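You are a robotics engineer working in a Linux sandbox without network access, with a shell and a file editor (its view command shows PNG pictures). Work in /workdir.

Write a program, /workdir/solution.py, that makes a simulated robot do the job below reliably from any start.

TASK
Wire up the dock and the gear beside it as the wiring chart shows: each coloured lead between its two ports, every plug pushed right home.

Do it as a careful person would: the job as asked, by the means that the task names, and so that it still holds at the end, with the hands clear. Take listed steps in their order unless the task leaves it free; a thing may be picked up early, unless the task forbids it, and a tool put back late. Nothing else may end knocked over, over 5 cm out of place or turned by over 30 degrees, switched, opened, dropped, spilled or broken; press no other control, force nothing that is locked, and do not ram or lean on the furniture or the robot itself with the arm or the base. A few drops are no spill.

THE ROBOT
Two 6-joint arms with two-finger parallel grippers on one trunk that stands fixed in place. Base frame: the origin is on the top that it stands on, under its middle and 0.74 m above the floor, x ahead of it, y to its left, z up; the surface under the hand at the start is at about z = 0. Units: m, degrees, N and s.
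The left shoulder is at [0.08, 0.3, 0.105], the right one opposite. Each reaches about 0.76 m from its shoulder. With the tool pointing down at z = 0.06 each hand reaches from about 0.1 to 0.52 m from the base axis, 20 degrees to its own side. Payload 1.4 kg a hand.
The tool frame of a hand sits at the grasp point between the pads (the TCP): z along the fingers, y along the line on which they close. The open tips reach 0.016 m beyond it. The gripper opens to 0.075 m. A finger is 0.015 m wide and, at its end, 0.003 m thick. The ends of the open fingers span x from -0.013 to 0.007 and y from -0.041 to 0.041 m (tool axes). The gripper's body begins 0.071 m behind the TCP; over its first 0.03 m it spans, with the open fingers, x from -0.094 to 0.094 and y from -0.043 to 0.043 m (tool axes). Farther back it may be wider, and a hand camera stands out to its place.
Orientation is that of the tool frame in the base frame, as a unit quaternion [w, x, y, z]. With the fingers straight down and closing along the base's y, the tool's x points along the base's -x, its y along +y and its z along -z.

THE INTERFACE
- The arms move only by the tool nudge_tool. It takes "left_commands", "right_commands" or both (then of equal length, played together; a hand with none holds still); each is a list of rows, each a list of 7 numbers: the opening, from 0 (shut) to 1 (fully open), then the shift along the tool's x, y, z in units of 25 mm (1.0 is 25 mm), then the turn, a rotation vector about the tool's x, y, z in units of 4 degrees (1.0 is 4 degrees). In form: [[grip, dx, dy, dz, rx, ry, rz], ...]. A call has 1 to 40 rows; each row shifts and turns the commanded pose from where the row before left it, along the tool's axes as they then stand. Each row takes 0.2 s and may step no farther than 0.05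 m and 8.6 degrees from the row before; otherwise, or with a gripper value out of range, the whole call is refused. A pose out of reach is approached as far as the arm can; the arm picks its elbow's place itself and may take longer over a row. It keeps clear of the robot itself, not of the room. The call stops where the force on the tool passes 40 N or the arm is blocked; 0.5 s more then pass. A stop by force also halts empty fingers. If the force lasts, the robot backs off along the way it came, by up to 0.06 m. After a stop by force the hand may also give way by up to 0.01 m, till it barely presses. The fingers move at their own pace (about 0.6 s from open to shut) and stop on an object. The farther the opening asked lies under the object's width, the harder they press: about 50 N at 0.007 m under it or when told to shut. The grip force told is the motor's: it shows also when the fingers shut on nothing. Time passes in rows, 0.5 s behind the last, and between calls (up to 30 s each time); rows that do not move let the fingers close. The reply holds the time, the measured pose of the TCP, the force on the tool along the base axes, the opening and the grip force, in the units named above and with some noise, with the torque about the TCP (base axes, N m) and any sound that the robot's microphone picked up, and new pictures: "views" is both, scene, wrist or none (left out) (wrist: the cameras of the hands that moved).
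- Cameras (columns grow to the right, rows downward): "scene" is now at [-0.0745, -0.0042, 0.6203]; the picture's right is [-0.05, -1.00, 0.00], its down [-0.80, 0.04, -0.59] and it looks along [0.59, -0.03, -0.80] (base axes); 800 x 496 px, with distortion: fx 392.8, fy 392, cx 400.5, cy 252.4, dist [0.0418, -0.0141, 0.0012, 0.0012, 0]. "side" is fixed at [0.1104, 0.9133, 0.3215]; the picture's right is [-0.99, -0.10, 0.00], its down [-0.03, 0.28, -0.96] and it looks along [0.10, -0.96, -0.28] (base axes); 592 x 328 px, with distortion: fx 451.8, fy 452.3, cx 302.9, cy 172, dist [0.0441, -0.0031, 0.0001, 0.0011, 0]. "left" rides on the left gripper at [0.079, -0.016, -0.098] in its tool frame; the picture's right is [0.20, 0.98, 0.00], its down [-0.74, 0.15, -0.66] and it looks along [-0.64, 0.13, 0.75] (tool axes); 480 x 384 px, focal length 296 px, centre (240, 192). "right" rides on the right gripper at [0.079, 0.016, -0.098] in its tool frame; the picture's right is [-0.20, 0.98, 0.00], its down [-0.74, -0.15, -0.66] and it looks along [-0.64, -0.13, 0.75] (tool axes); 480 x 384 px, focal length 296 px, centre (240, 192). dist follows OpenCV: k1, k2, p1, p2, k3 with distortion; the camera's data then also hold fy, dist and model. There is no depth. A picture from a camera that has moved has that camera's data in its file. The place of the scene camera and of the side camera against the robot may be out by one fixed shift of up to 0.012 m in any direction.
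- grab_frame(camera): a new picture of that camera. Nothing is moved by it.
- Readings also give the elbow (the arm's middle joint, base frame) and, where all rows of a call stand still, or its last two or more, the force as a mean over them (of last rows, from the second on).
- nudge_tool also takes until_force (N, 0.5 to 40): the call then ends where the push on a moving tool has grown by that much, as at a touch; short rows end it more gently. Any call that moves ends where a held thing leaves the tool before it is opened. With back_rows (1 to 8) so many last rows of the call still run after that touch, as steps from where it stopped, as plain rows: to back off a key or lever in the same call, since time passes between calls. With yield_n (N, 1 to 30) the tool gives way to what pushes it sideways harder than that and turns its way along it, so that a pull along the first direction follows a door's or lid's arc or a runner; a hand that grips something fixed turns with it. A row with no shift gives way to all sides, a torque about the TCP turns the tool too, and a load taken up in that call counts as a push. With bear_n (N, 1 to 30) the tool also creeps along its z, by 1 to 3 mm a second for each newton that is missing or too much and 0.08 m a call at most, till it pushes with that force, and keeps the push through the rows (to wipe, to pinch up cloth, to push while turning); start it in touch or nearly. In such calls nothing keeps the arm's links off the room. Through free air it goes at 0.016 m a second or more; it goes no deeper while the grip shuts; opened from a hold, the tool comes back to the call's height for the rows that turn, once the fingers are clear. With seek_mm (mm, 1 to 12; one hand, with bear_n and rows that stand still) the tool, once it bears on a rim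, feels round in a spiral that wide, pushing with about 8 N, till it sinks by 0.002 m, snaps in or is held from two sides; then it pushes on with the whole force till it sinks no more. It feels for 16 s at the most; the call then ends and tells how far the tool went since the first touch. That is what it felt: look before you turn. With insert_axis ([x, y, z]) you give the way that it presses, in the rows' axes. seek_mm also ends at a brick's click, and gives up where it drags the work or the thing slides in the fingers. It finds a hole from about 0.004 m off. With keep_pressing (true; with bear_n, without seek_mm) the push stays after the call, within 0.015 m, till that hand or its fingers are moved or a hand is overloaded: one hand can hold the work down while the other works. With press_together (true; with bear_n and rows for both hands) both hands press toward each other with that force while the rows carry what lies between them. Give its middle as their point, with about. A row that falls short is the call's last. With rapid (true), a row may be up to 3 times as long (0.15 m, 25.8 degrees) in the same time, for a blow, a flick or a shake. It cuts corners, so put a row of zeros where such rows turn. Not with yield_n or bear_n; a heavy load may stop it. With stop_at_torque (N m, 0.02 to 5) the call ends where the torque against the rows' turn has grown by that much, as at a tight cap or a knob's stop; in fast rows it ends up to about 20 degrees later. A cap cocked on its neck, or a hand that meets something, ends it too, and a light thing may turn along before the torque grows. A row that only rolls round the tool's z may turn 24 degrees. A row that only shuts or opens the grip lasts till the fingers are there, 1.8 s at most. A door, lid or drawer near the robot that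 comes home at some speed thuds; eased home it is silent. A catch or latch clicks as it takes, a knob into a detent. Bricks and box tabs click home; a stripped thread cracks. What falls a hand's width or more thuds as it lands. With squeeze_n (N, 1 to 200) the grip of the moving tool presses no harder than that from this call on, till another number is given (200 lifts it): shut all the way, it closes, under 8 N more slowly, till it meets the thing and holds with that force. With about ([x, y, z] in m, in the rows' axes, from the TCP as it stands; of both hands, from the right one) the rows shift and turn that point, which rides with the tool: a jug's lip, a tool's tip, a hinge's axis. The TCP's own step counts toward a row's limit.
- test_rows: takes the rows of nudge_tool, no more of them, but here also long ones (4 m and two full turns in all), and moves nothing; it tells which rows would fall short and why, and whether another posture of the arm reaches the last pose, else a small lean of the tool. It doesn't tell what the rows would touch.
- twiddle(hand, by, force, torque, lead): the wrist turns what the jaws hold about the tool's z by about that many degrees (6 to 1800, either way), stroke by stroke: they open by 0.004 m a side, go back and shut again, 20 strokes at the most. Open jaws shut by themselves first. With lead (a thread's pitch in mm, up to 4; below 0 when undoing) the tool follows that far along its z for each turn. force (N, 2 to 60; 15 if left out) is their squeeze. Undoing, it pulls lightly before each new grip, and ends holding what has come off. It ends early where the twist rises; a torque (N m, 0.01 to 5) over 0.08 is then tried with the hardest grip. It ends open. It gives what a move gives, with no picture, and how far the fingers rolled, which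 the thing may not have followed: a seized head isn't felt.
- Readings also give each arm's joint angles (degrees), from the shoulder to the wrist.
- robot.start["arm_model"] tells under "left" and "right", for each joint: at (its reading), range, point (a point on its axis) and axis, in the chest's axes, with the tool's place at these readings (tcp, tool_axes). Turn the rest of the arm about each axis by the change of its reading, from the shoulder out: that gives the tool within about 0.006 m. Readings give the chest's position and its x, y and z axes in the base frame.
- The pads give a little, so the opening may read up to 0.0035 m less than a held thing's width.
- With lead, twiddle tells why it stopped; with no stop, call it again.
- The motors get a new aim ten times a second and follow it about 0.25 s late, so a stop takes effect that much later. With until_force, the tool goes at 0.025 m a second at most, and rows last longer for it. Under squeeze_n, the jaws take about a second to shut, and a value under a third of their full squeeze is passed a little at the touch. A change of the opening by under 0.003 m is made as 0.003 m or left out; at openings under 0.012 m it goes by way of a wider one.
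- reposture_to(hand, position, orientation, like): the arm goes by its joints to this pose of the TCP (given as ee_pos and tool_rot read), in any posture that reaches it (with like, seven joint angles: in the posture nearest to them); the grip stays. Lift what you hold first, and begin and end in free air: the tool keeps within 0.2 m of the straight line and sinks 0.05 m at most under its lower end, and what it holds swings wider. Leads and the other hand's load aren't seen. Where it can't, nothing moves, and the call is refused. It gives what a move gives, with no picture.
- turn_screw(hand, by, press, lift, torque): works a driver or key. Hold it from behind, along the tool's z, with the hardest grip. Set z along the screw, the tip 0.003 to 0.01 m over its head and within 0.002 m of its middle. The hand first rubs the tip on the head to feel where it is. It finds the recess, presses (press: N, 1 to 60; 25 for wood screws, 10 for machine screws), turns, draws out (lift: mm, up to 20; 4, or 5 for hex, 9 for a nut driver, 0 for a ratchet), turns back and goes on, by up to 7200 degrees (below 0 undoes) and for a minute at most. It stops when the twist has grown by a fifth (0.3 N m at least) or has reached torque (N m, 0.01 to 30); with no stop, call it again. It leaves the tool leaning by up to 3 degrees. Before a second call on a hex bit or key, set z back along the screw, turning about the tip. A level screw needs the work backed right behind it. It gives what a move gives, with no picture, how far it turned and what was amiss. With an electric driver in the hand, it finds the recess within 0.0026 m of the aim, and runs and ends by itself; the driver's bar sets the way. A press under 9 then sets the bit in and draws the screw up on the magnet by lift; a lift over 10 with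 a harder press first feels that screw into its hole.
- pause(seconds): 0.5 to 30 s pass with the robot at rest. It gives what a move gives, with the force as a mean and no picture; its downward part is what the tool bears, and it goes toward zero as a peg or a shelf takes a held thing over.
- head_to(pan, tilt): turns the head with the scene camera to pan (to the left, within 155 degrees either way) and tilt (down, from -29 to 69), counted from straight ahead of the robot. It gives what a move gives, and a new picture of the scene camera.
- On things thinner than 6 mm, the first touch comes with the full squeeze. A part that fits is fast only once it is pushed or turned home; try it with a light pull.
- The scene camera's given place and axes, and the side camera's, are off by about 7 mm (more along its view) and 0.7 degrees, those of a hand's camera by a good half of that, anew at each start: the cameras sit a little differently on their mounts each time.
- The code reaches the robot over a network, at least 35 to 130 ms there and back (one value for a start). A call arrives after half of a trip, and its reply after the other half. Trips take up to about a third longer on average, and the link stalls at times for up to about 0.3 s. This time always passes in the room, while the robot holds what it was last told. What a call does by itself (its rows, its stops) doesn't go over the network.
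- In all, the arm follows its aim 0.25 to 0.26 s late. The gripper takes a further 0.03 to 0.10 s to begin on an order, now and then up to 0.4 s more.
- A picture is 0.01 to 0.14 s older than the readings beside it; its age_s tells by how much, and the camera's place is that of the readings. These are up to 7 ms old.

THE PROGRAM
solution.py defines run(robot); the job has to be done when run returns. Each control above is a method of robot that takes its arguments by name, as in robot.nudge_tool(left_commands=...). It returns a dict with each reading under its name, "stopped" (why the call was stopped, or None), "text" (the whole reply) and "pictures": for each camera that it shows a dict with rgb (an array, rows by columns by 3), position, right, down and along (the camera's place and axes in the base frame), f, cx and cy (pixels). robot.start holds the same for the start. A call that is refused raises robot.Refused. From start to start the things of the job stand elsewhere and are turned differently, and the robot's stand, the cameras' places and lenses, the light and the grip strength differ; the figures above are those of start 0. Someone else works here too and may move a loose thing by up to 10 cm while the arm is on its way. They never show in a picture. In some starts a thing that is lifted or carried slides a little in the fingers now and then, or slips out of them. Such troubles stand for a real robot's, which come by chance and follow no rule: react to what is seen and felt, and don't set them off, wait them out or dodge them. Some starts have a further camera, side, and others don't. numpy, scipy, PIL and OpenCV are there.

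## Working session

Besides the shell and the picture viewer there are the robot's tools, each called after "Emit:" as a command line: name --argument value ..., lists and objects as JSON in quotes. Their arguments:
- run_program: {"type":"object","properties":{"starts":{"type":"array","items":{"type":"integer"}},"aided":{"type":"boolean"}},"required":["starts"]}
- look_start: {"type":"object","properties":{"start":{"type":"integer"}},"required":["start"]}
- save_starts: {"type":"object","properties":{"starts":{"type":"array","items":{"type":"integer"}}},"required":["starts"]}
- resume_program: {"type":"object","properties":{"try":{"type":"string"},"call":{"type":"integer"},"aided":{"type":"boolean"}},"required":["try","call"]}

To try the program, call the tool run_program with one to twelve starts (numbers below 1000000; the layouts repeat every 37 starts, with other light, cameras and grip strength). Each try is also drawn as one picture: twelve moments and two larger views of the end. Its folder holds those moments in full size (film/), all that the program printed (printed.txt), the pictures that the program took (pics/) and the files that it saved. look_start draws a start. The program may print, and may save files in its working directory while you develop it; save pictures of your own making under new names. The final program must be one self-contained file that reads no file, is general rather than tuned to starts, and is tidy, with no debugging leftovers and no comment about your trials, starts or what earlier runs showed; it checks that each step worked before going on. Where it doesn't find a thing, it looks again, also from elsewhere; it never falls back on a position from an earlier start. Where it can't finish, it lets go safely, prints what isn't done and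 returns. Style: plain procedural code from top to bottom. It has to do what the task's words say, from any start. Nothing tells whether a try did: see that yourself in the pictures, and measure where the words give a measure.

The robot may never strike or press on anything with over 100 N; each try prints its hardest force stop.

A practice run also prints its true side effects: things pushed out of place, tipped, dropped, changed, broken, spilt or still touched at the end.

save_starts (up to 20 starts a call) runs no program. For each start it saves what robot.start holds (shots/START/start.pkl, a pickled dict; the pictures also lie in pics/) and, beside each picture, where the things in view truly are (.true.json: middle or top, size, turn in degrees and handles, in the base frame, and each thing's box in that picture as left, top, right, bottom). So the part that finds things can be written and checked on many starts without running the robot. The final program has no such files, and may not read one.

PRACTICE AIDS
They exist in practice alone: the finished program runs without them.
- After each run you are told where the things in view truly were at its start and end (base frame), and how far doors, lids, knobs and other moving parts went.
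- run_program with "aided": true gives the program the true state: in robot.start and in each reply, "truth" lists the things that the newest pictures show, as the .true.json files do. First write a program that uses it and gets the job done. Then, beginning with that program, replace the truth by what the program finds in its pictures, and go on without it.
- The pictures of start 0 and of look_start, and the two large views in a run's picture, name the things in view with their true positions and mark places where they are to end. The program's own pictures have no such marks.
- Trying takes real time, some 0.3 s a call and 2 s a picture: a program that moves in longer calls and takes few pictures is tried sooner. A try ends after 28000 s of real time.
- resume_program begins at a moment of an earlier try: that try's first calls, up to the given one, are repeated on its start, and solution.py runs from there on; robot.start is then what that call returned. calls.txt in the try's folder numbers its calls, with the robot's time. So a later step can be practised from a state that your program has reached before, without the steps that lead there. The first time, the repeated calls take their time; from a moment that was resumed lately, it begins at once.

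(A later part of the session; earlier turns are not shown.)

```bash
cd /workdir; cat src/g_finger.py src/h_plug.py src/k_ready.py
```

```text
# ---------------------------------------------------------------- the fingers in the hand's pictures

def finger_pieces(width):
    return [(FINGER[i:i + 2].reshape(-1, 3) + [0, width / 2, 0]) * [1, side, 1] for side in (1, -1) for i in (0, 1)]


def outline_mask(shape, outlines, corner=(0, 0)):
    """The share of each pixel that the convex hulls of these sets of picture points cover."""
    mask = np.zeros((shape[0] * 4, shape[1] * 4), np.uint8)
    for points in outlines:
        cv2.fillConvexPoly(mask, cv2.convexHull(np.int32(np.clip(points - corner + .5, -2000, 2000) * 64 - 8)), 255, cv2.LINE_8, 4)
    return cv2.resize(mask, shape[1::-1], interpolation=cv2.INTER_AREA).astype(np.float32) / 255


def find_fingertips(pic, C, width, reach=24):
    """For each finger: the place of its tip in tool axes, where the picture shows it, and the score of the match."""
    red, found = pic['rgb'][..., 0].astype(np.float32), []
    outlines = [project(pic, C, piece) for piece in finger_pieces(width)]
    for side in (1, -1):
        tip = (FINGER[0, :2].mean(0) + [0, width / 2, 0]) * [1, side, 1]
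        at = project(pic, C, tip)[0]
        u, v = np.int32(at) - [12, 6]
        patch = cv2.GaussianBlur(-outline_mask((26, 25), outlines, (u, v)), (0, 0), .7)
        score = cv2.matchTemplate(red[v - reach:v + 26 + reach, u - reach:u + 25 + reach], patch, cv2.TM_CCOEFF_NORMED)
        r, c = np.add(np.unravel_index(np.argmax(score[1:-1, 1:-1]), (2 * reach - 1,) * 2), 1)
        found.append((tip, at + [c + peak_offset(score[r, c - 1:c + 2]) - reach, r + peak_offset(score[r - 1:r + 2, c]) - reach], score[r, c]))
    return found


def sight_fingers(hand):
    """Adds the open fingertips in the hand's newest picture to the calibration; true once both are well known."""
    pic, sightings = S['pic'][hand], S['tip sightings'][hand]
    found = find_fingertips(pic, S['told mount'][hand], S['reply'][hand + '_width'])
    for earlier, (_, at, score) in zip(sightings, found):
        if score > .9:
            earlier.append((score, *at))
    if not all(sightings):
        return False
    best = [np.array(sorted(s)[-3:]) for s in sightings]
    S['tips'][hand] = pic, [f[0] for f in found], np.array([np.median(b[b[:, 0] > b[-1, 0] - .03, 1:], 0) for b in best])
    return all(b[-1, 0] > .96 or len(b) == 3 and np.ptp(b[:, 1:], axis=0).max() < 1 for b in best)


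# ---------------------------------------------------------------- plugs in pictures
# A plug's frame lies in the middle of its body's front: x toward the tip, y across its width.

PLUGS = {  # the body's length, width and height, and the length of the tip
    'audio': (.028, .012, .012, .014), 'usb': (.028, .018, .012, .009), 'lan': (.028, .016, .014, .013), 'dc': (.028, .013, .013, .010)}
COLOURS = ('green', 'blue', 'red', 'yellow', 'black', 'purple')
INKS = np.array([[52, 31, 48], [57, 48, 29], [26, 57, 59], [6, 11, 46], [65, 66, 69], [36, 51, 28]])  # what each takes of red, green and blue
WOOD = np.array([171., 135, 82])
ROUNDING, RELIEF = .002, (.010, .0048, .003)
GLOBE = np.array([rot(v)[2] for v in np.random.default_rng(0).normal(size=(80, 3)) * 2])
RING = np.array([[0, np.cos(a), np.sin(a)] for a in np.arange(10) * np.pi / 5])


def plug_size(colour):
    return PLUGS[PORTS[S['wiring'][colour][0]][2]]


def colour_maps(pic):
    """For each lead's colour, how surely each pixel shows it, from 0 to 1. The desk's wood sets the white balance."""
    if 'maps' not in pic:
        rgb = pic['rgb'].astype(np.float32)
        r, g, b = rgb[::4, ::4].reshape(-1, 3).T
        wood = (r > g) & (g > b) & (r - b > .3 * r) & (r - b < .68 * r) & (g > .6 * r) & (r > 70) & (r < 250)
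        desk = np.median(np.c_[r, g, b][wood], 0) if wood.sum() > 200 else WOOD
        r, g, b = np.moveaxis(rgb * np.float32(np.clip(WOOD / desk * desk[1] / WOOD[1], .85, 1.2)), 2, 0)
        top = np.maximum(np.maximum(r, g), b) + 12
        tints = {'green': ((g - np.maximum(r, b)) / top, .14, .3), 'blue': (np.minimum(b - r, 3 * (g - r) + 10) / top - (b <= g), .16, .36),
                 'red': ((r - g - abs(g - b)) / top, .27, .45), 'yellow': ((np.minimum(r, g) - b) / top, .45, .24),
                 'purple': ((np.minimum(r, b) - g) / top, .1, .26)}
        maps = pic['maps'] = {colour: np.clip((tint - half) / span + .5, 0, 1) for colour, (tint, half, span) in tints.items()}
        warmth = 2 * r - b
        shade = np.percentile(warmth[::4, ::4].ravel()[wood], 12) if wood.sum() > 200 else 150
        around = cv2.morphologyEx(cv2.blur(warmth, (3, 3)), cv2.MORPH_CLOSE, np.ones((17, 17) if 'dist' in pic else (51, 51)))
        limit = .44 * shade + .22 * np.maximum(around, shade)
        maps['black'] = np.clip((1 - np.maximum(warmth, g) / limit) / .7 + .5, 0, 1) * (1 - np.max(list(maps.values()), 0))
    return pic['maps']


def hull_distance(points, pixels):
    """Distance of each pixel from the convex hull of the points, below zero inside."""
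    P = points[cv2.convexHull(np.float32(points), returnPoints=False).ravel()]
    edge = np.roll(P, -1, 0) - P
    length = np.hypot(*edge.T) + 1e-9
    ex, ey = edge.T / length
    dx, dy = pixels[:, :1] - P[:, 0], pixels[:, 1:] - P[:, 1]
    out, along = (dx * ey - dy * ex).max(1), dx * ex + dy * ey
    return np.where(out > 0, np.sqrt(((dx * ey - dy * ex) ** 2 + (along - np.clip(along, 0, length)) ** 2).min(1)), out)


def plug_distances(pic, C, P, size, pixels):
    """Distance of each pixel from the plug's body and from its strain relief, and the pixels to a metre there."""
    length, width, height = size[:3]
    scale = pic['f'] / max((apply(P, [-length / 2, 0, 0]) - C[:3, 3]) @ C[:3, 2], .03)
    core = CORNERS * (np.array([length, width, height]) / 2 - ROUNDING) - [length / 2, 0, 0]
    cone = np.r_[RING * RELIEF[1] - [length, 0, 0], RING * RELIEF[2] - [length + RELIEF[0], 0, 0]]
    seen = project(pic, C, apply(P, np.r_[core, cone]))
    return hull_distance(seen[:8], pixels) - ROUNDING * scale, hull_distance(seen[8:], pixels), scale


def fit_plug(pic, C, colour, P0, spread, hidden=None, size=None, bands=(.005, .002), first=None):
    """Fits the plug's outline to the picture, from P0 and with the given spread of its six freedoms along its own axes."""
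    size = size or plug_size(colour)
    shown, free = colour_maps(pic)[colour], np.flatnonzero(spread)
    x = np.zeros(len(free)) if first is None else np.array(first)[free]

    def pose(x):
        return P0 @ moved(np.eye(4), np.eye(6)[:, free] @ x)
    for band in bands:
        P = pose(x)
        box = project(pic, C, apply(P, CORNERS * [.028, .016, .014] - [.018, 0, 0]))
        (u0, v0), (u1, v1) = np.int32(np.clip([box.min(0), box.max(0)], 0, np.array(shown.shape[::-1]) - 1))
        stride = 2 if (u1 - u0) * (v1 - v0) * band > 15 else 1
        pixels = np.mgrid[u0:u1 + 1:stride, v0:v1 + 1:stride].reshape(2, -1).T
        body, relief, scale = plug_distances(pic, C, P, size, pixels)
        cord = project(pic, C, apply(P, np.r_[RING * .004 - [size[0] + RELIEF[0], 0, 0], RING * .008 - [size[0] + .026, 0, 0]]))
        near = abs(np.minimum(body, relief)) < band * scale + 1
        use = near & (hull_distance(cord, pixels) > 0)
        if hidden is not None:
            use &= ~hidden[pixels[:, 1], pixels[:, 0]]
        if use.sum() < 20:
            return None
        pixels, seen, soft = pixels[use], shown[pixels[use, 1], pixels[use, 0]], max(.6, band * scale / 8)

        def misses(x):
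            body, relief, _ = plug_distances(pic, C, pose(x), size, pixels)
            return np.r_[(.5 - .5 * np.tanh((np.minimum(body, relief) + .4) / soft / 2) - seen) * stride, x / np.array(spread)[free]]
        fit = least_squares(misses, x, x_scale=np.array([.001] * 3 + [.03] * 3)[free], xtol=1e-3, ftol=1e-3, max_nfev=12)
        x = fit.x
    return dict(P=pose(x), x=np.eye(6)[:, free] @ x, miss=np.abs(fit.fun[:len(seen)]).mean() / stride, share=use.sum() / near.sum(), cost=fit.cost)


def finger_mask(hand, near_only=False):
    """The pixels of the hand's newest picture that its fingers cover."""
    pic, C = S['pic'][hand], S['mount'][hand]
    pieces = [p for p in finger_pieces(S['reply'][hand + '_width']) if not near_only or p[:, 1].sum() * C[1, 3] > 0]
    mask = outline_mask(pic['rgb'].shape, [project(pic, C, p) for p in pieces]) > .2
    mask[255:] = True
    return cv2.dilate(np.uint8(mask), np.ones((3, 3))) > 0


# ---------------------------------------------------------------- getting ready: the row, the chart and the hands' errors

PARKS = (  # outward bearing, lean and elbow, each kind leaving another part of the desk in view
    ((15, -32, 80), (0, -32, 80)), ((100, 10, 85), (70, 0, 85), (-40, -25, 95), (-20, -25, 95)), ((-45, -25, 95), (-20, -25, 95)))


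def park(hand, variant=0):
    """Raises the arm out of the scene camera's view as far as the room lets it."""
    for bearing, lean, elbow in PARKS[variant % 3] + PARKS[0]:
        q = np.radians([-bearing, lean, elbow, 80, 90, 0])
        if np.abs(q - S['aim'][hand]).max() < .02 or clearance(hand, q, OPEN) > .012 and travel(hand, q, OPEN):
            return True
    return False


def look_round(pan, tilt):
    """A picture from the scene camera, and that camera's pose."""
    pic = note(S['robot'].head_to(pan=float(pan), tilt=float(tilt)))['pictures']['scene']
    return pic, S['base'] @ camera_read(pic)


def row_bearing():
    return heading(apply(inv(S['base']), [0, -.05, 0]))


def locate_row():
    best, score = find_row(S['pic']['scene'])
    for pan, tilt in ((0, 50), (-20, 50), (20, 50), (0, 42)):
        if score > .52:
            break
        best, score = max((best, score), find_row(look_round(pan, tilt)[0]), key=lambda found: found[1])
    place_row(best)
    return score > .4


def learn_wiring():
    for variant, (turn, tilt) in enumerate(((0, 40), (8, 32), (-8, 45), (0, 25), (15, 40), (-15, 35))):
        for hand in HANDS:
            park(hand, variant // 3)
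        S['wiring'] = read_chart(*look_round(row_bearing() + turn, tilt))
        if S['wiring']:
            return True
    return False


def survey_row(hand):
    """Calibrates the hand from views of the fronts and of its own fingertips."""
    shoulder = S['arm'][hand]['points'][0, 1]
    centre = np.clip(shoulder + (-.05 if hand == 'left' else .05), -.33, .17)
    views = ((-.17, 0, .08, 0, 20), (-.11, .1, .07, 0, 25), (-.11, 0, .07, 30, 28), (-.07, -.05, .055, 0, 40), (-.11, -.1, .07, -25, 25),
             (-.11, -.1, .07, 50, 25), (-.13, .05, .07, -15, 25), (-.12, -.2, .07, 10, 25), (-.12, .15, .07, -10, 25), (-.09, .03, .06, 10, 33))
    known = False
    for x, y, z, yaw, tilt in views:
        q = joints_for(hand, frame([x, centre + y, z], tool_rot(yaw, tilt)))
        if q is not None and clearance(hand, q, OPEN) > .025 and travel(hand, q, OPEN, look=True):
            known = sight_fingers(hand)
            sight_row(hand, .025, (.012, .06), 5)
        if known and len(S['fixes'][hand]) >= 5:
            break
    return len(S['fixes'][hand]) >= 2


def bare_spots(view, radius):
    """The places of the view's map with nothing but desk within this radius."""
    taken = np.max([desk_map(view, colour) for colour in COLOURS], 0) > .4
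    room = cv2.distanceTransform(np.uint8(np.pad(~taken & (view['seen'] > 0), 1)), cv2.DIST_L2, 3)[1:-1, 1:-1] * view['cell']
    return view['low'] + np.argwhere(room > radius) * view['cell']


def touch_desk(hand, view, near):
    """Sets the shut fingertips down on a bare spot near this place, to learn the height of the desk."""
    spots, shoulder = bare_spots(view, .028), S['arm'][hand]['points'][0, :2]
    for spot in spots[np.argsort(np.linalg.norm(spots - near, axis=1))[:3000:150]]:
        T = frame([*spot, .016], tool_rot(heading(spot - shoulder), 0))
        q = joints_for(hand, shifted(T, dz=.025))
        if q is not None and clearance(hand, q, .004) > .015 and travel(hand, q, .004):
            break
    else:
        return
    slide(hand, shifted(T, dz=.01), hold=3)
    free, pressed = force(hand)[2], []
    for height in np.arange(.008, -.016, -.002):
        if not slide(hand, shifted(T, dz=height), hold=3):
            break
        pressed.append((force(hand)[2] - free, S['q'][hand]))
        if pressed[-1][0] > 11:
            S['touches'][hand].append((S['q'][hand], [0, 0, .016], -pressed[-1][0] * GIVE))
            break
    slide(hand, shifted(T, dz=.04))
    calibrate(hand)


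def get_ready():
    if not locate_row():
        return 'the row of devices was not found'
    for hand in HANDS:
        anchor(hand)
    if not learn_wiring():
        return 'the wiring chart could not be read'
    view = desk_view(0)
    for hand in HANDS:
        if not survey_row(hand):
            return f'the {hand} hand does not see the ports'
        shoulder = S['arm'][hand]['points'][0, 1]
        for y in (.08, -.14):
            touch_desk(hand, view, (-.2, np.clip(shoulder + y * (1 if hand == 'left' else -1), -.45, .42)))
        park(hand)
    return None


def desk_view(variant):
    """The desk as the scene camera sees it with the arms out of the way."""
    park('left', variant)
    park('right', variant + variant // 3)
    pic, C = look_round(.6 * row_bearing() + (0, 15, -15, 0)[variant % 4], 60 - 4 * (variant % 2))
    return make_view(pic, C, solid_mask(pic, C, HANDS), (S['base'][0, 3] + .04, WALL_Y), (.1, .65), .002)
```

```bash
cd /workdir; cat src/j_find.py src/m_take.py src/x_dbg.py src/y_trace.py src/t2.py
```

```text
# ---------------------------------------------------------------- finding the loose plugs

def solid_mask(pic, C, hands):
    """The pixels that show the devices, the plugs that are in, the wall, the robot's pole and feet, or these arms."""
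    plugged = [[-.04, PORTS[n][3] - .009, .022, 0, PORTS[n][3] + .009, .038] for n in S['home']]
    mask, outlines = np.zeros(pic['rgb'].shape[:2], np.uint8), []
    for box in np.r_[BOXES[:8].clip([-1, -1, 0] * 2), np.reshape(plugged, (-1, 6))]:
        for share in np.arange(4) / 4:
            low, size = box[:3], box[3:] - box[:3]
            corners = low + ((CORNERS + 1) / [2, 8, 2] + [0, share, 0]) * np.minimum(size, [.15, 1, 1])
            if ((corners - C[:3, 3]) @ C[:3, 2]).min() > .01:
                outlines.append(project(pic, C, corners))
    balls = [(c, r - .008) for c, r in zip(*fixed_balls())]
    for hand in hands:
        balls += [(c, max(r - .01, .012)) for c, r in zip(*arm_balls(hand, S['q'][hand], opening(hand)))]
    for side in (-.3, .3):
        plate = apply(S['base'], CORNERS * [.045, .11, 0] + [.06, side, 0])
        if ((plate - C[:3, 3]) @ C[:3, 2]).min() > .01:
            outlines.append(project(pic, C, plate))
    for centre, radius in balls:
        if (centre - C[:3, 3]) @ C[:3, 2] > radius + .02:
            outlines.append(project(pic, C, centre + radius * GLOBE))
    for points in outlines:
        cv2.fillConvexPoly(mask, cv2.convexHull(np.int32(np.clip(points, -4000, 4000))), 1)
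    return mask > 0


def make_view(pic, C, hidden, low, high, cell):
    """A picture with its camera's pose, and for each cell of a map of the desk from low to high the pixel that shows it."""
    xs, ys = np.arange(low[0], high[0], cell), np.arange(low[1], high[1], cell)
    points = np.dstack([*np.meshgrid(xs, ys, indexing='ij'), np.full((len(xs), len(ys)), .006)])
    pixels = np.float32(project(pic, C, points).reshape(len(xs), len(ys), 2))
    pixels[((points - C[:3, 3]) @ C[:3, 2] < .03) | (points[..., 1] < WALL_Y)] = -9
    desk = (points[..., 0] < .005) | (points[..., 1] > DEVICES['speaker'][0]) | (points[..., 1] < DEVICES['power unit'][1])
    return dict(pic=pic, C=C, hidden=hidden, low=np.array(low), cell=cell, pixels=pixels,
                seen=cv2.remap(np.float32(~hidden), pixels, None, cv2.INTER_NEAREST) * desk)


def desk_map(view, colour):
    return cv2.remap(colour_maps(view['pic'])[colour], view['pixels'], None, cv2.INTER_LINEAR)


def plug_template(size, angle, smear, cell, half):
    """Weights that reward the colour on a plug that lies at this angle, and punish it around the plug."""
    length, width, height = size[:3]
    ends = np.array([[1, 1], [1, -1], [-1, 1], [-1, -1]])

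    def drawn(*parts):
        mask = np.zeros((2 * half + 1,) * 2, np.uint8)
        for points, high in parts:
            points = np.array(points) @ about(2, angle)[:2, :2].T
            points = np.r_[points + smear * high / 2, points - smear * high / 2][:, ::-1] / cell + half
            cv2.fillConvexPoly(mask, cv2.convexHull(np.int32(points * 16)), 1, cv2.LINE_8, 4)
        return mask
    rear = -length / 2
    body = drawn((ends * [length / 2 - .002, width / 2 - .002], height * .8))
    relief = drawn(([[rear, .003], [rear, -.003], [rear - .01, .0012], [rear - .01, -.0012]], .004)) & ~body
    ring = drawn((ends * [length / 2 + .008, width / 2 + .005], height)) & ~drawn(
        (ends * [length / 2 + .001, width / 2 + .0005], height), (ends * [.01, .005] + [rear - .008, 0], .008))
    front = drawn((ends * [.004, .004] + [length / 2 + .006, 0], 0)) & ring
    return np.float32(.75 * body / body.sum() + .25 * relief / max(relief.sum(), 1) - .8 * ring / ring.sum() - .2 * front / max(front.sum(), 1))


def lying(place, angle, size):
    """The pose of a plug that lies on the desk with the middle of its body at this place."""
    return frame([place[0], place[1], size[2] / 2], about(2, angle)) @ frame([size[0] / 2, 0, 0])


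def middle(P):
    return apply(P, [-.014, 0, 0])


def trace_cord(view, colour, P, steps=12):
    """Points along the cord from the plug on, 8 mm apart, and how clearly a thin line of its colour shows at each."""
    shown, at, angle, points, marks = colour_maps(view['pic'])[colour], apply(P, [-.038, 0, 0])[:2], np.radians(heading(-P[:, 0])), [], []
    for _ in range(steps):
        angles = angle + np.radians(np.arange(-40, 41, 5))
        ways = np.c_[np.cos(angles), np.sin(angles)]
        spots = at + ways[:, None, None] * np.array([.004, .008, .012, .016])[:, None, None] + (ways @ [[0, 1], [-1, 0]])[:, None, None] * np.c_[[0, -.007, .007]]
        pixels = project(view['pic'], view['C'], np.insert(spots, 2, .003, axis=3))
        seen = cv2.remap(shown, np.float32(pixels)[None], None, cv2.INTER_LINEAR).reshape(len(angles), 4, 3).mean(1)
        ridge = seen[:, 0] - .5 * seen[:, 1:].mean(1) - .5 * seen[:, 1:].max(1)
        best = np.argmax(ridge - .25 * (angles - angle) ** 2)
        at, angle = at + .008 * ways[best], angles[best]
        points.append(at)
        marks.append(ridge[best])
    return np.array(points), np.array(marks)


def find_plugs(view, colour, most=8):
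    """The plugs of this colour that lie in the view, the surest first."""
    size, cell, C = plug_size(colour), view['cell'], view['C']
    half, reach = round(.036 / cell), round(.008 / cell)
    shown = np.pad(desk_map(view, colour), half + reach)
    blobs, found = cv2.GaussianBlur(shown, (0, 0), .004 / cell), []
    blobs = (blobs - np.maximum(0, 2 * cv2.GaussianBlur(shown, (0, 0), .014 / cell) - .7))[half + reach:-half - reach, half + reach:-half - reach]
    blobs *= view['seen']
    for _ in range(most):
        _, peak, _, (j, i) = cv2.minMaxLoc(blobs)
        if peak < .35:
            break
        cv2.circle(blobs, (j, i), round(.014 / cell), 0, -1)
        place = view['low'] + np.array([i, j]) * cell
        smear, best = (place - C[:2, 3]) / (C[2, 3] - .006), (-1,)
        for angle in range(0, 360, 15):
            scores = cv2.matchTemplate(shown[i:i + 2 * (half + reach) + 1, j:j + 2 * (half + reach) + 1], plug_template(size, angle, smear, cell, half), cv2.TM_CCORR)
            _, score, _, at = cv2.minMaxLoc(scores)
            best = max(best, (score, angle, at))
        if best[0] > .35:
            P = lying(place + (np.array(best[2][::-1]) - reach) * cell, best[1], size)
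            fit = fit_plug(view['pic'], C, colour, P, (.005, .005, 0, 0, 0, .2), view['hidden'])
            if fit:
                cord, marks = trace_cord(view, colour, fit['P'])
                sure = best[0] - 1.5 * fit['miss'] + .4 * min(marks[:6].mean(), .6) - .5 * max(0, .9 - fit['share'])
                found.append(dict(colour=colour, P=fit['P'], sure=sure, cord=cord, marks=marks, view=view))
    found = sorted([plug for plug in found if plug['sure'] > .35], key=lambda plug: -plug['sure'])
    return [plug for n, plug in enumerate(found) if all(np.linalg.norm(middle(plug['P']) - middle(other['P'])) > .014 for other in found[:n])]


def covered(view, points, colours):
    """How surely each of these places shows a lead of one of the colours."""
    pixels = project(view['pic'], view['C'], points)
    return np.max([sample(colour_maps(view['pic'])[colour], pixels) for colour in colours], 0) * ~sample(view['hidden'], pixels)


def clutter(plug, side=.009):
    """The area, in square millimetres, of cords and other plugs that lie on the plug or where the fingers come down beside it."""
    view, P, size = plug['view'], plug['P'], plug_size(plug['colour'])
    local = np.mgrid[-.032:size[3]:.001, -size[1] / 2 - side:size[1] / 2 + side:.001, 0:1].reshape(3, -1).T
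    beside = abs(local[:, 1]) > size[1] / 2
    local[:, 2] = np.where(beside, .003 - size[2] / 2, size[2] / 2)
    points = apply(P, local[~beside | (local[:, 0] < -.004)])
    body, relief, scale = plug_distances(view['pic'], view['C'], P, size, project(view['pic'], view['C'], points))
    outside = np.minimum(body, relief) > .002 * scale + 1
    others = covered(view, points, [colour for colour in COLOURS if colour not in (plug['colour'], 'black')])
    alike = covered(view, points, [plug['colour'], 'black']) * outside * (abs((points - P[:3, 3]) @ P[:3, 1]) > size[1] / 2)
    return int((np.maximum(others, alike) > .65).sum())


def read_chart(pic, C):
    """The two ports of each colour, from the twelve wires that leave the chart's drawing of the devices; None if they aren't clearly seen."""
    ys, readings = np.arange(.18, -.28, -.001), []
    for z in np.arange(.175, .235, .003):
        pixels = project(pic, C, np.c_[np.full(len(ys), .19 + .3 * (z - .1)), ys, np.full(len(ys), z)])
        line = cv2.blur(cv2.remap(pic['rgb'], np.float32(pixels)[None], None, cv2.INTER_LINEAR).astype(np.float32), (3, 1))
        ink = 1 - line[0] / (cv2.morphologyEx(line, cv2.MORPH_CLOSE, np.ones((1, 19)))[0] + 1)
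        depth = ink.max(1)
        wires = np.flatnonzero((depth == cv2.dilate(depth[None], np.ones((1, 15)))[0]) & (depth > .3))
        wires = wires[np.diff(wires, prepend=-9) > 7]
        if len(wires) == len(PORTS):
            unlike = cdist(ink[wires], np.repeat(INKS, 2, 0), 'cosine')
            ports, ends = linear_sum_assignment(unlike)
            pairs = np.sort(np.argsort(ends).reshape(-1, 2)).tolist()
            if unlike[ports, ends].max() < .04 and all(PORTS[a][2] == PORTS[b][2] for a, b in pairs):
                readings.append(pairs)
    best = max(readings, key=readings.count, default=None)
    return dict(zip(COLOURS, best)) if readings.count(best) >= max(3, .7 * len(readings)) else None


# ---------------------------------------------------------------- taking and moving loose plugs

def hand_view(hand, centre, reach):
    pic, C = S['pic'][hand], camera(hand)
    hidden = finger_mask(hand) | solid_mask(pic, C, [HANDS[hand == 'left']])
    return make_view(pic, C, hidden, centre[:2] - reach, centre[:2] + reach, .001)


def look_at(hand, place, yaw, variant=0):
    """Takes a picture of this place of the desk from close above, if possible along the heading yaw."""
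    bearing = heading(place - S['arm'][hand]['points'][0])
    yaw = bearing + np.clip(wrap(yaw - bearing), -95, 95)
    poses = [(turn, tilt, ahead, z) for tilt, ahead, z in ((10, .02, .05), (0, .01, .05), (15, .05, .07), (25, .075, .075), (-15, -.01, .065))
             for turn in np.roll([yaw, (yaw + bearing) / 2, bearing, 0, bearing + 50, bearing - 50], -variant)]
    for turn, tilt, ahead, z in poses:
        T = frame([place[0], place[1], z], about(2, turn)) @ frame([-ahead, 0, 0], tool_rot(0, tilt))
        if travel(hand, reachable(hand, T, OPEN, .008), OPEN, look=True):
            return hand_view(hand, place, .12)
    return None


def look_closely(hand, plug):
    """The plug as the hand's camera shows it from close by, or None if it isn't there."""
    for variant in (0, 1, 2):
        place = middle(plug['P'])
        view = look_at(hand, place, heading(plug['P'][:, 0]), variant)
        found = find_plugs(view, plug['colour']) if view else []
        if found:
            plug = max(found, key=lambda seen: min(seen['sure'], .7) - 6 * np.linalg.norm(middle(seen['P']) - place))
            if np.linalg.norm(middle(plug['P']) - place) < .035 and plug['sure'] > .5:
                return plug
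        elif variant:
            break
    return None


def let_go(hand, width, rise=.03):
    """Opens the fingers to this width and lifts them off."""
    S['load'].pop(hand, None)
    follow(hand, [], width, hold=3)
    slide(hand, over(tool(hand), rise))


def take(hand, T, width):
    """Comes down to T with the fingers open and shuts them; gives the width of what they hold."""
    if not travel(hand, joints_for(hand, over(T)), width):
        return None
    if slide(hand, over(T, .006), hold=2):
        creep(hand, T, hold=1)
    follow(hand, [], 0, hold=4)
    return opening(hand)


def fits(width, size):
    return width is not None and -.003 < width - size < .0008


def bare_places(colour, view, near):
    """Bare spots of the desk within the reach of the lead's cord, from the nearest on."""
    spots = bare_spots(view, .022)
    spots = spots[(spots[:, 0] < -.08) & (spots[:, 0] > -.33) & (spots[:, 1] < .5)]
    for port in set(S['wiring'][colour]) & set(S['home']):
        spots = spots[np.linalg.norm(spots - [-.04, PORTS[port][3]], axis=1) < .28]
    while len(spots):
        spot = spots[np.argmin(np.linalg.norm(spots - near[:2], axis=1))]
        spots = spots[np.linalg.norm(spots - spot, axis=1) > .03]
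        yield spot


def put_away(hand, colour, view):
    """Lays down whatever the hand still holds, on a bare spot if it can get to one."""
    ends = np.r_[FINGER[0], apply(S['load'][hand], [[.012, 0, -.003], [0, 0, -.007], [-.028, 0, -.007]])]
    R = tool_rot(heading(tool(hand)[:, 1]) - 90, 38)
    for spot in islice(bare_places(colour, view, tool(hand)[:3, 3]), 20):
        T = frame([*spot, .002 - (ends @ R[2]).min()], R)
        if can_grip(hand, T, .025) and travel(hand, joints_for(hand, over(T))):
            slide(hand, T, step=.02)
            break
    else:
        slide(hand, shifted(tool(hand), dz=.012 - apply(tool(hand), ends)[:, 2].min()), step=.02)
    let_go(hand, .028)


def carry(hand, P, T, width, goal):
    """Grips the plug at T and sets it on the desk at goal, still held; true if that worked."""
    held, there = take(hand, T, width), goal @ inv(P) @ T
    if held is not None and held > .008:
        S['load'][hand] = inv(T) @ P
        if slide(hand, over(T, .025)) and travel(hand, joints_for(hand, over(there, .025))):
            return slide(hand, there, hold=1, step=.02) and opening(hand) > .008
        slide(hand, shifted(tool(hand), dz=T[2, 3] + .002 - tool(hand)[2, 3]))
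    return False


def regrip_plan(hand, plug, view):
    """A grip from above, a better pose for the plug on the desk, and the direct plan from there; None if there are none."""
    colour, P, size = plug['colour'], plug['P'], plug_size(plug['colour'])
    grips = [(T, width) for T, width in islice(lifting_grips(hand, P, size), 8) if T[:3, 1] @ P[:3, 1] > 0]
    if grips and any(serves(hand, port) for port in free_ports(colour)):
        for spot in [middle(P)] * int(P[0, 3] < -.06) + list(islice(bare_places(colour, view, middle(P)), 25)):
            for angle in sorted(range(-90, 91, 18), key=lambda angle: abs(wrap(angle - heading(P[:, 0])))):
                goal = lying(spot, angle, size)
                for plan in direct_plans(colour, goal, [hand]):
                    for T, width in grips:
                        if can_grip(hand, goal @ inv(P) @ T, width):
                            return T, width, goal, plan
    return None


def take_in_two_grips(hand, plug, T, width, goal, plan):
    """Moves the plug to goal, and changes the grip there with the fingers loosely round it, since its cord would swing it back."""
    if not carry(hand, plug['P'], T, width, goal):
        return None
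    follow(hand, [], opening(hand) + .004, hold=2)
    slide(hand, shifted(plan['T'], dz=.0005), hold=2)
    creep(hand, plan['T'], hold=1)
    follow(hand, [], 0, hold=3)
    return opening(hand)


def pass_on(hand, plug, view):
    """Lays the plug nearer to its port, where a hand that serves this port can take it; gives its new pose, or None."""
    colour, P, size = plug['colour'], plug['P'], plug_size(plug['colour'])
    grips = list(islice(lifting_grips(hand, P, size), 6))
    front = np.array([-.17, min([PORTS[port][3] for port in free_ports(colour)], key=lambda y: abs(y - P[1, 3]))])
    for spot in islice(bare_places(colour, view, front), 80 if grips else 0):
        for angle in sorted(range(-90, 91, 30), key=abs):
            goal = lying(spot, angle, size)
            for T, width in grips:
                if can_grip(hand, goal @ inv(P) @ T, width) and any(direct_plans(colour, goal)):
                    done = carry(hand, P, T, width, goal)
                    let_go(hand, width)
                    return goal if done else None
    return None


def drag_cord(hand, plug):
    """Pinches the cord behind the plug and draws the plug out into the open; gives where the plug should then lie, or None."""
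    cord, others = plug['cord'], [colour for colour in COLOURS if colour != plug['colour']]
    for n in sorted(range(2, len(cord) - 1), key=lambda n: n - 12 * min(plug['marks'][n], .5)):
        piece = lying(cord[n], heading(cord[n - 1] - cord[n + 1]), CORD)
        if covered(plug['view'], apply(piece, CORNERS * [.005, .006, 0] - [.014, 0, 0]), others).mean() > .2:
            continue
        for T, width in islice(lifting_grips(hand, piece, CORD, -.001), 3):
            for angle in sorted(range(0, 360, 30), key=lambda angle: abs(wrap(angle - heading([-.25, .5 * (.05 - cord[n, 1])] - cord[n] * [1, 0])))):
                way = about(2, angle)[:, 0]
                there = shifted(T, *way * (.09 + .008 * n))
                if can_grip(hand, there, width, .01) or can_grip(hand, there, width, .0015) and there[0, 3] < -.08:
                    held = take(hand, T, width)
                    done = held is not None and held > .0012 and slide(hand, over(T, .015)) and slide(hand, over(there, .015), step=.02)
                    let_go(hand, .02)
                    return lying(there[:2, 3] - way[:2] * (.03 + .008 * n), angle + 180, plug_size(plug['colour'])) if done else None
    return None


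import pickle, glob, time, sys
np.set_printoptions(precision=4, suppress=True, linewidth=170)
LOG = []
OUT = open('dbg.txt', 'w')
def say(*a): print(len(LOG) - 1 + S.get('call0', 0), *a, file=OUT, flush=True)
def slim(o):
    if isinstance(o, dict): return {k: slim(v) for k, v in o.items() if k not in ('rgb', 'maps', 'view', 'robot', 'reply', 'pic')}
    if isinstance(o, (list, tuple)): return type(o)(slim(v) for v in o)
    return o
_note = note
def note(reply):
    r = dict(reply); r['pictures'] = slim(reply['pictures'])
    r['state'] = pickle.dumps(slim({k: v for k, v in S.items() if k not in ('told', 'fixes')})); r['nfix'] = {h: len(f) for h, f in S['fixes'].items()}; r['aim'] = dict(S.get('aim', {})); LOG.append(r)
    for l in reply['text'].split('\n'):
        k = l.split(':')[0]
        if not (k.startswith(('left_', 'right_', 'chest', 'head', 'time', 'picture')) or 'joints allow' in k or 'so far' in k): say('   >>', l[:300])
    return _note(reply)
def show(h, tag=''):
    T = tool(h); r = S['reply']; R = T[:3, :3]
    say(tag, 'p', (T[:3, 3] * 1000).round(1), 'tilt %.1f roll %.1f yaw %.1f' % tuple(np.degrees([np.arcsin(-R[2, 0]), np.arcsin(R[2, 1]), np.arctan2(-R[0, 1], R[1, 1])])), 'F', r[h + '_contact_force'], 'w', r[h + '_width'], r[h + '_gripper_force'])
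def done():
    pickle.dump(dict(log=LOG, S=slim(S)), open('log.pkl', 'wb'))
def restore(robot, run):
    D = pickle.load(open(glob.glob(f'/workdir/runs/{run:03d}_*')[0] + '/log.pkl', 'rb'))
    i = min(range(len(D['log'])), key=lambda i: abs(D['log'][i]['time'] - robot.start['time'])); r = D['log'][i]
    S.update(D['S']); S.update(pickle.loads(r['state'])); S.update(robot=robot, pic={}); S['call0'] = i + S.get('call0', 0)
    S['fixes'] = {h: f[:r['nfix'][h]] for h, f in S['fixes'].items()}
    note(robot.start)
def desc(P):
    R = P[:3, :3]; return '%s yaw %.1f pitch %.1f roll %.1f' % ((P[:3, 3] * 1000).round(1), heading(R[:, 0]), np.degrees(np.arcsin(R[2, 0])), np.degrees(np.arcsin(R[2, 1])))
def tr(name='plug'):
    return [(t['centre'], t.get('yaw'), t.get('tilt')) for t in S['reply'].get('truth', []) if name in t['name']]
def _fmt(v):
    if isinstance(v, np.ndarray) and v.shape == (4, 4): return desc(v)
    if isinstance(v, dict) and 'P' in v: return '%s %s sure %.2f' % (v.get('colour'), desc(v['P']), v.get('sure', -1))
    if isinstance(v, dict): return 'dict'
    if isinstance(v, float): return '%.4f' % v
    if isinstance(v, list): return 'list%d' % len(v)
    return str(v)[:60]
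def _trace(name, after=None):
    f = globals()[name]
    def g(*a, **k):
        t0 = time.process_time(); r = f(*a, **k)
        say(name, *[_fmt(x) for x in a if not (isinstance(x, np.ndarray) and x.shape == (4, 4))], '->', _fmt(r), after(r, *a, **k) if after else '', 't %.0f' % S['reply']['time'], 'cpu %.1f' % (time.process_time() - t0) if time.process_time() - t0 > 3 else '')
        return r
    globals()[name] = g
def true_plugs(colour):
    out = []
    for t in S['reply'].get('truth', []):
        if t['name'] == colour + ' plug': out.append((np.round(apply(S['base'], t['centre']) * 1000).astype(int).tolist(), t.get('yaw', 0) + 90, t.get('tilt')))
    return out
_trace('get_ready'); _trace('choose_plug'); _trace('wire'); _trace('pass_on'); _trace('carry'); _trace('take_in_two_grips',lambda r,h,p,T,w,g,pl:desc(g)+' off %s'%(gap(pl['T'],tool(h))[:3]*1000).round(1)); _trace('put_away'); _trace('drag_cord'); _trace('plug_in'); _trace('find_hole')
_trace('look_closely', lambda r, h, p: 'clutter %s %s' % (r and clutter(r), true_plugs(p['colour'])))
_trace('take', lambda r, h, T, w: 'off %s F %s' % ((gap(T, tool(h))[:3] * 1000).round(1), force(h).round(0)))
_trace('measure_load', lambda r, h, c: 'tilt %.1f tcp in plug %s' % (np.degrees(np.arcsin(S['load'][h][2, 0])), (inv(S['load'][h])[:3, 3] * 1000).round(1)))
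_trace('push_home', lambda r, h, p: (tip_place(h, p) * 1000).round(1))
_aim_tip = aim_tip
def aim_tip(h, port, place, push=0., **k):
    r = _aim_tip(h, port, place, push, **k); say('  aim', (np.array(place) * 1000).round(1), push, '->', (tip_place(h, port) * 1000).round(1), force(h).round(0), '' if r else 'STOP'); return r
_cbs = correct_by_sight
def correct_by_sight(h):
    a = S['skew'] @ tool(h) @ S['load'][h]; r = _cbs(h); say('  sight', r, (gap(a, S['skew'] @ tool(h) @ S['load'][h])[:3] * 1000).round(1)); return r
def run(robot):
    begin(robot)
    try:
        if get_ready() is None: wire_all(4)
    finally: done()
```

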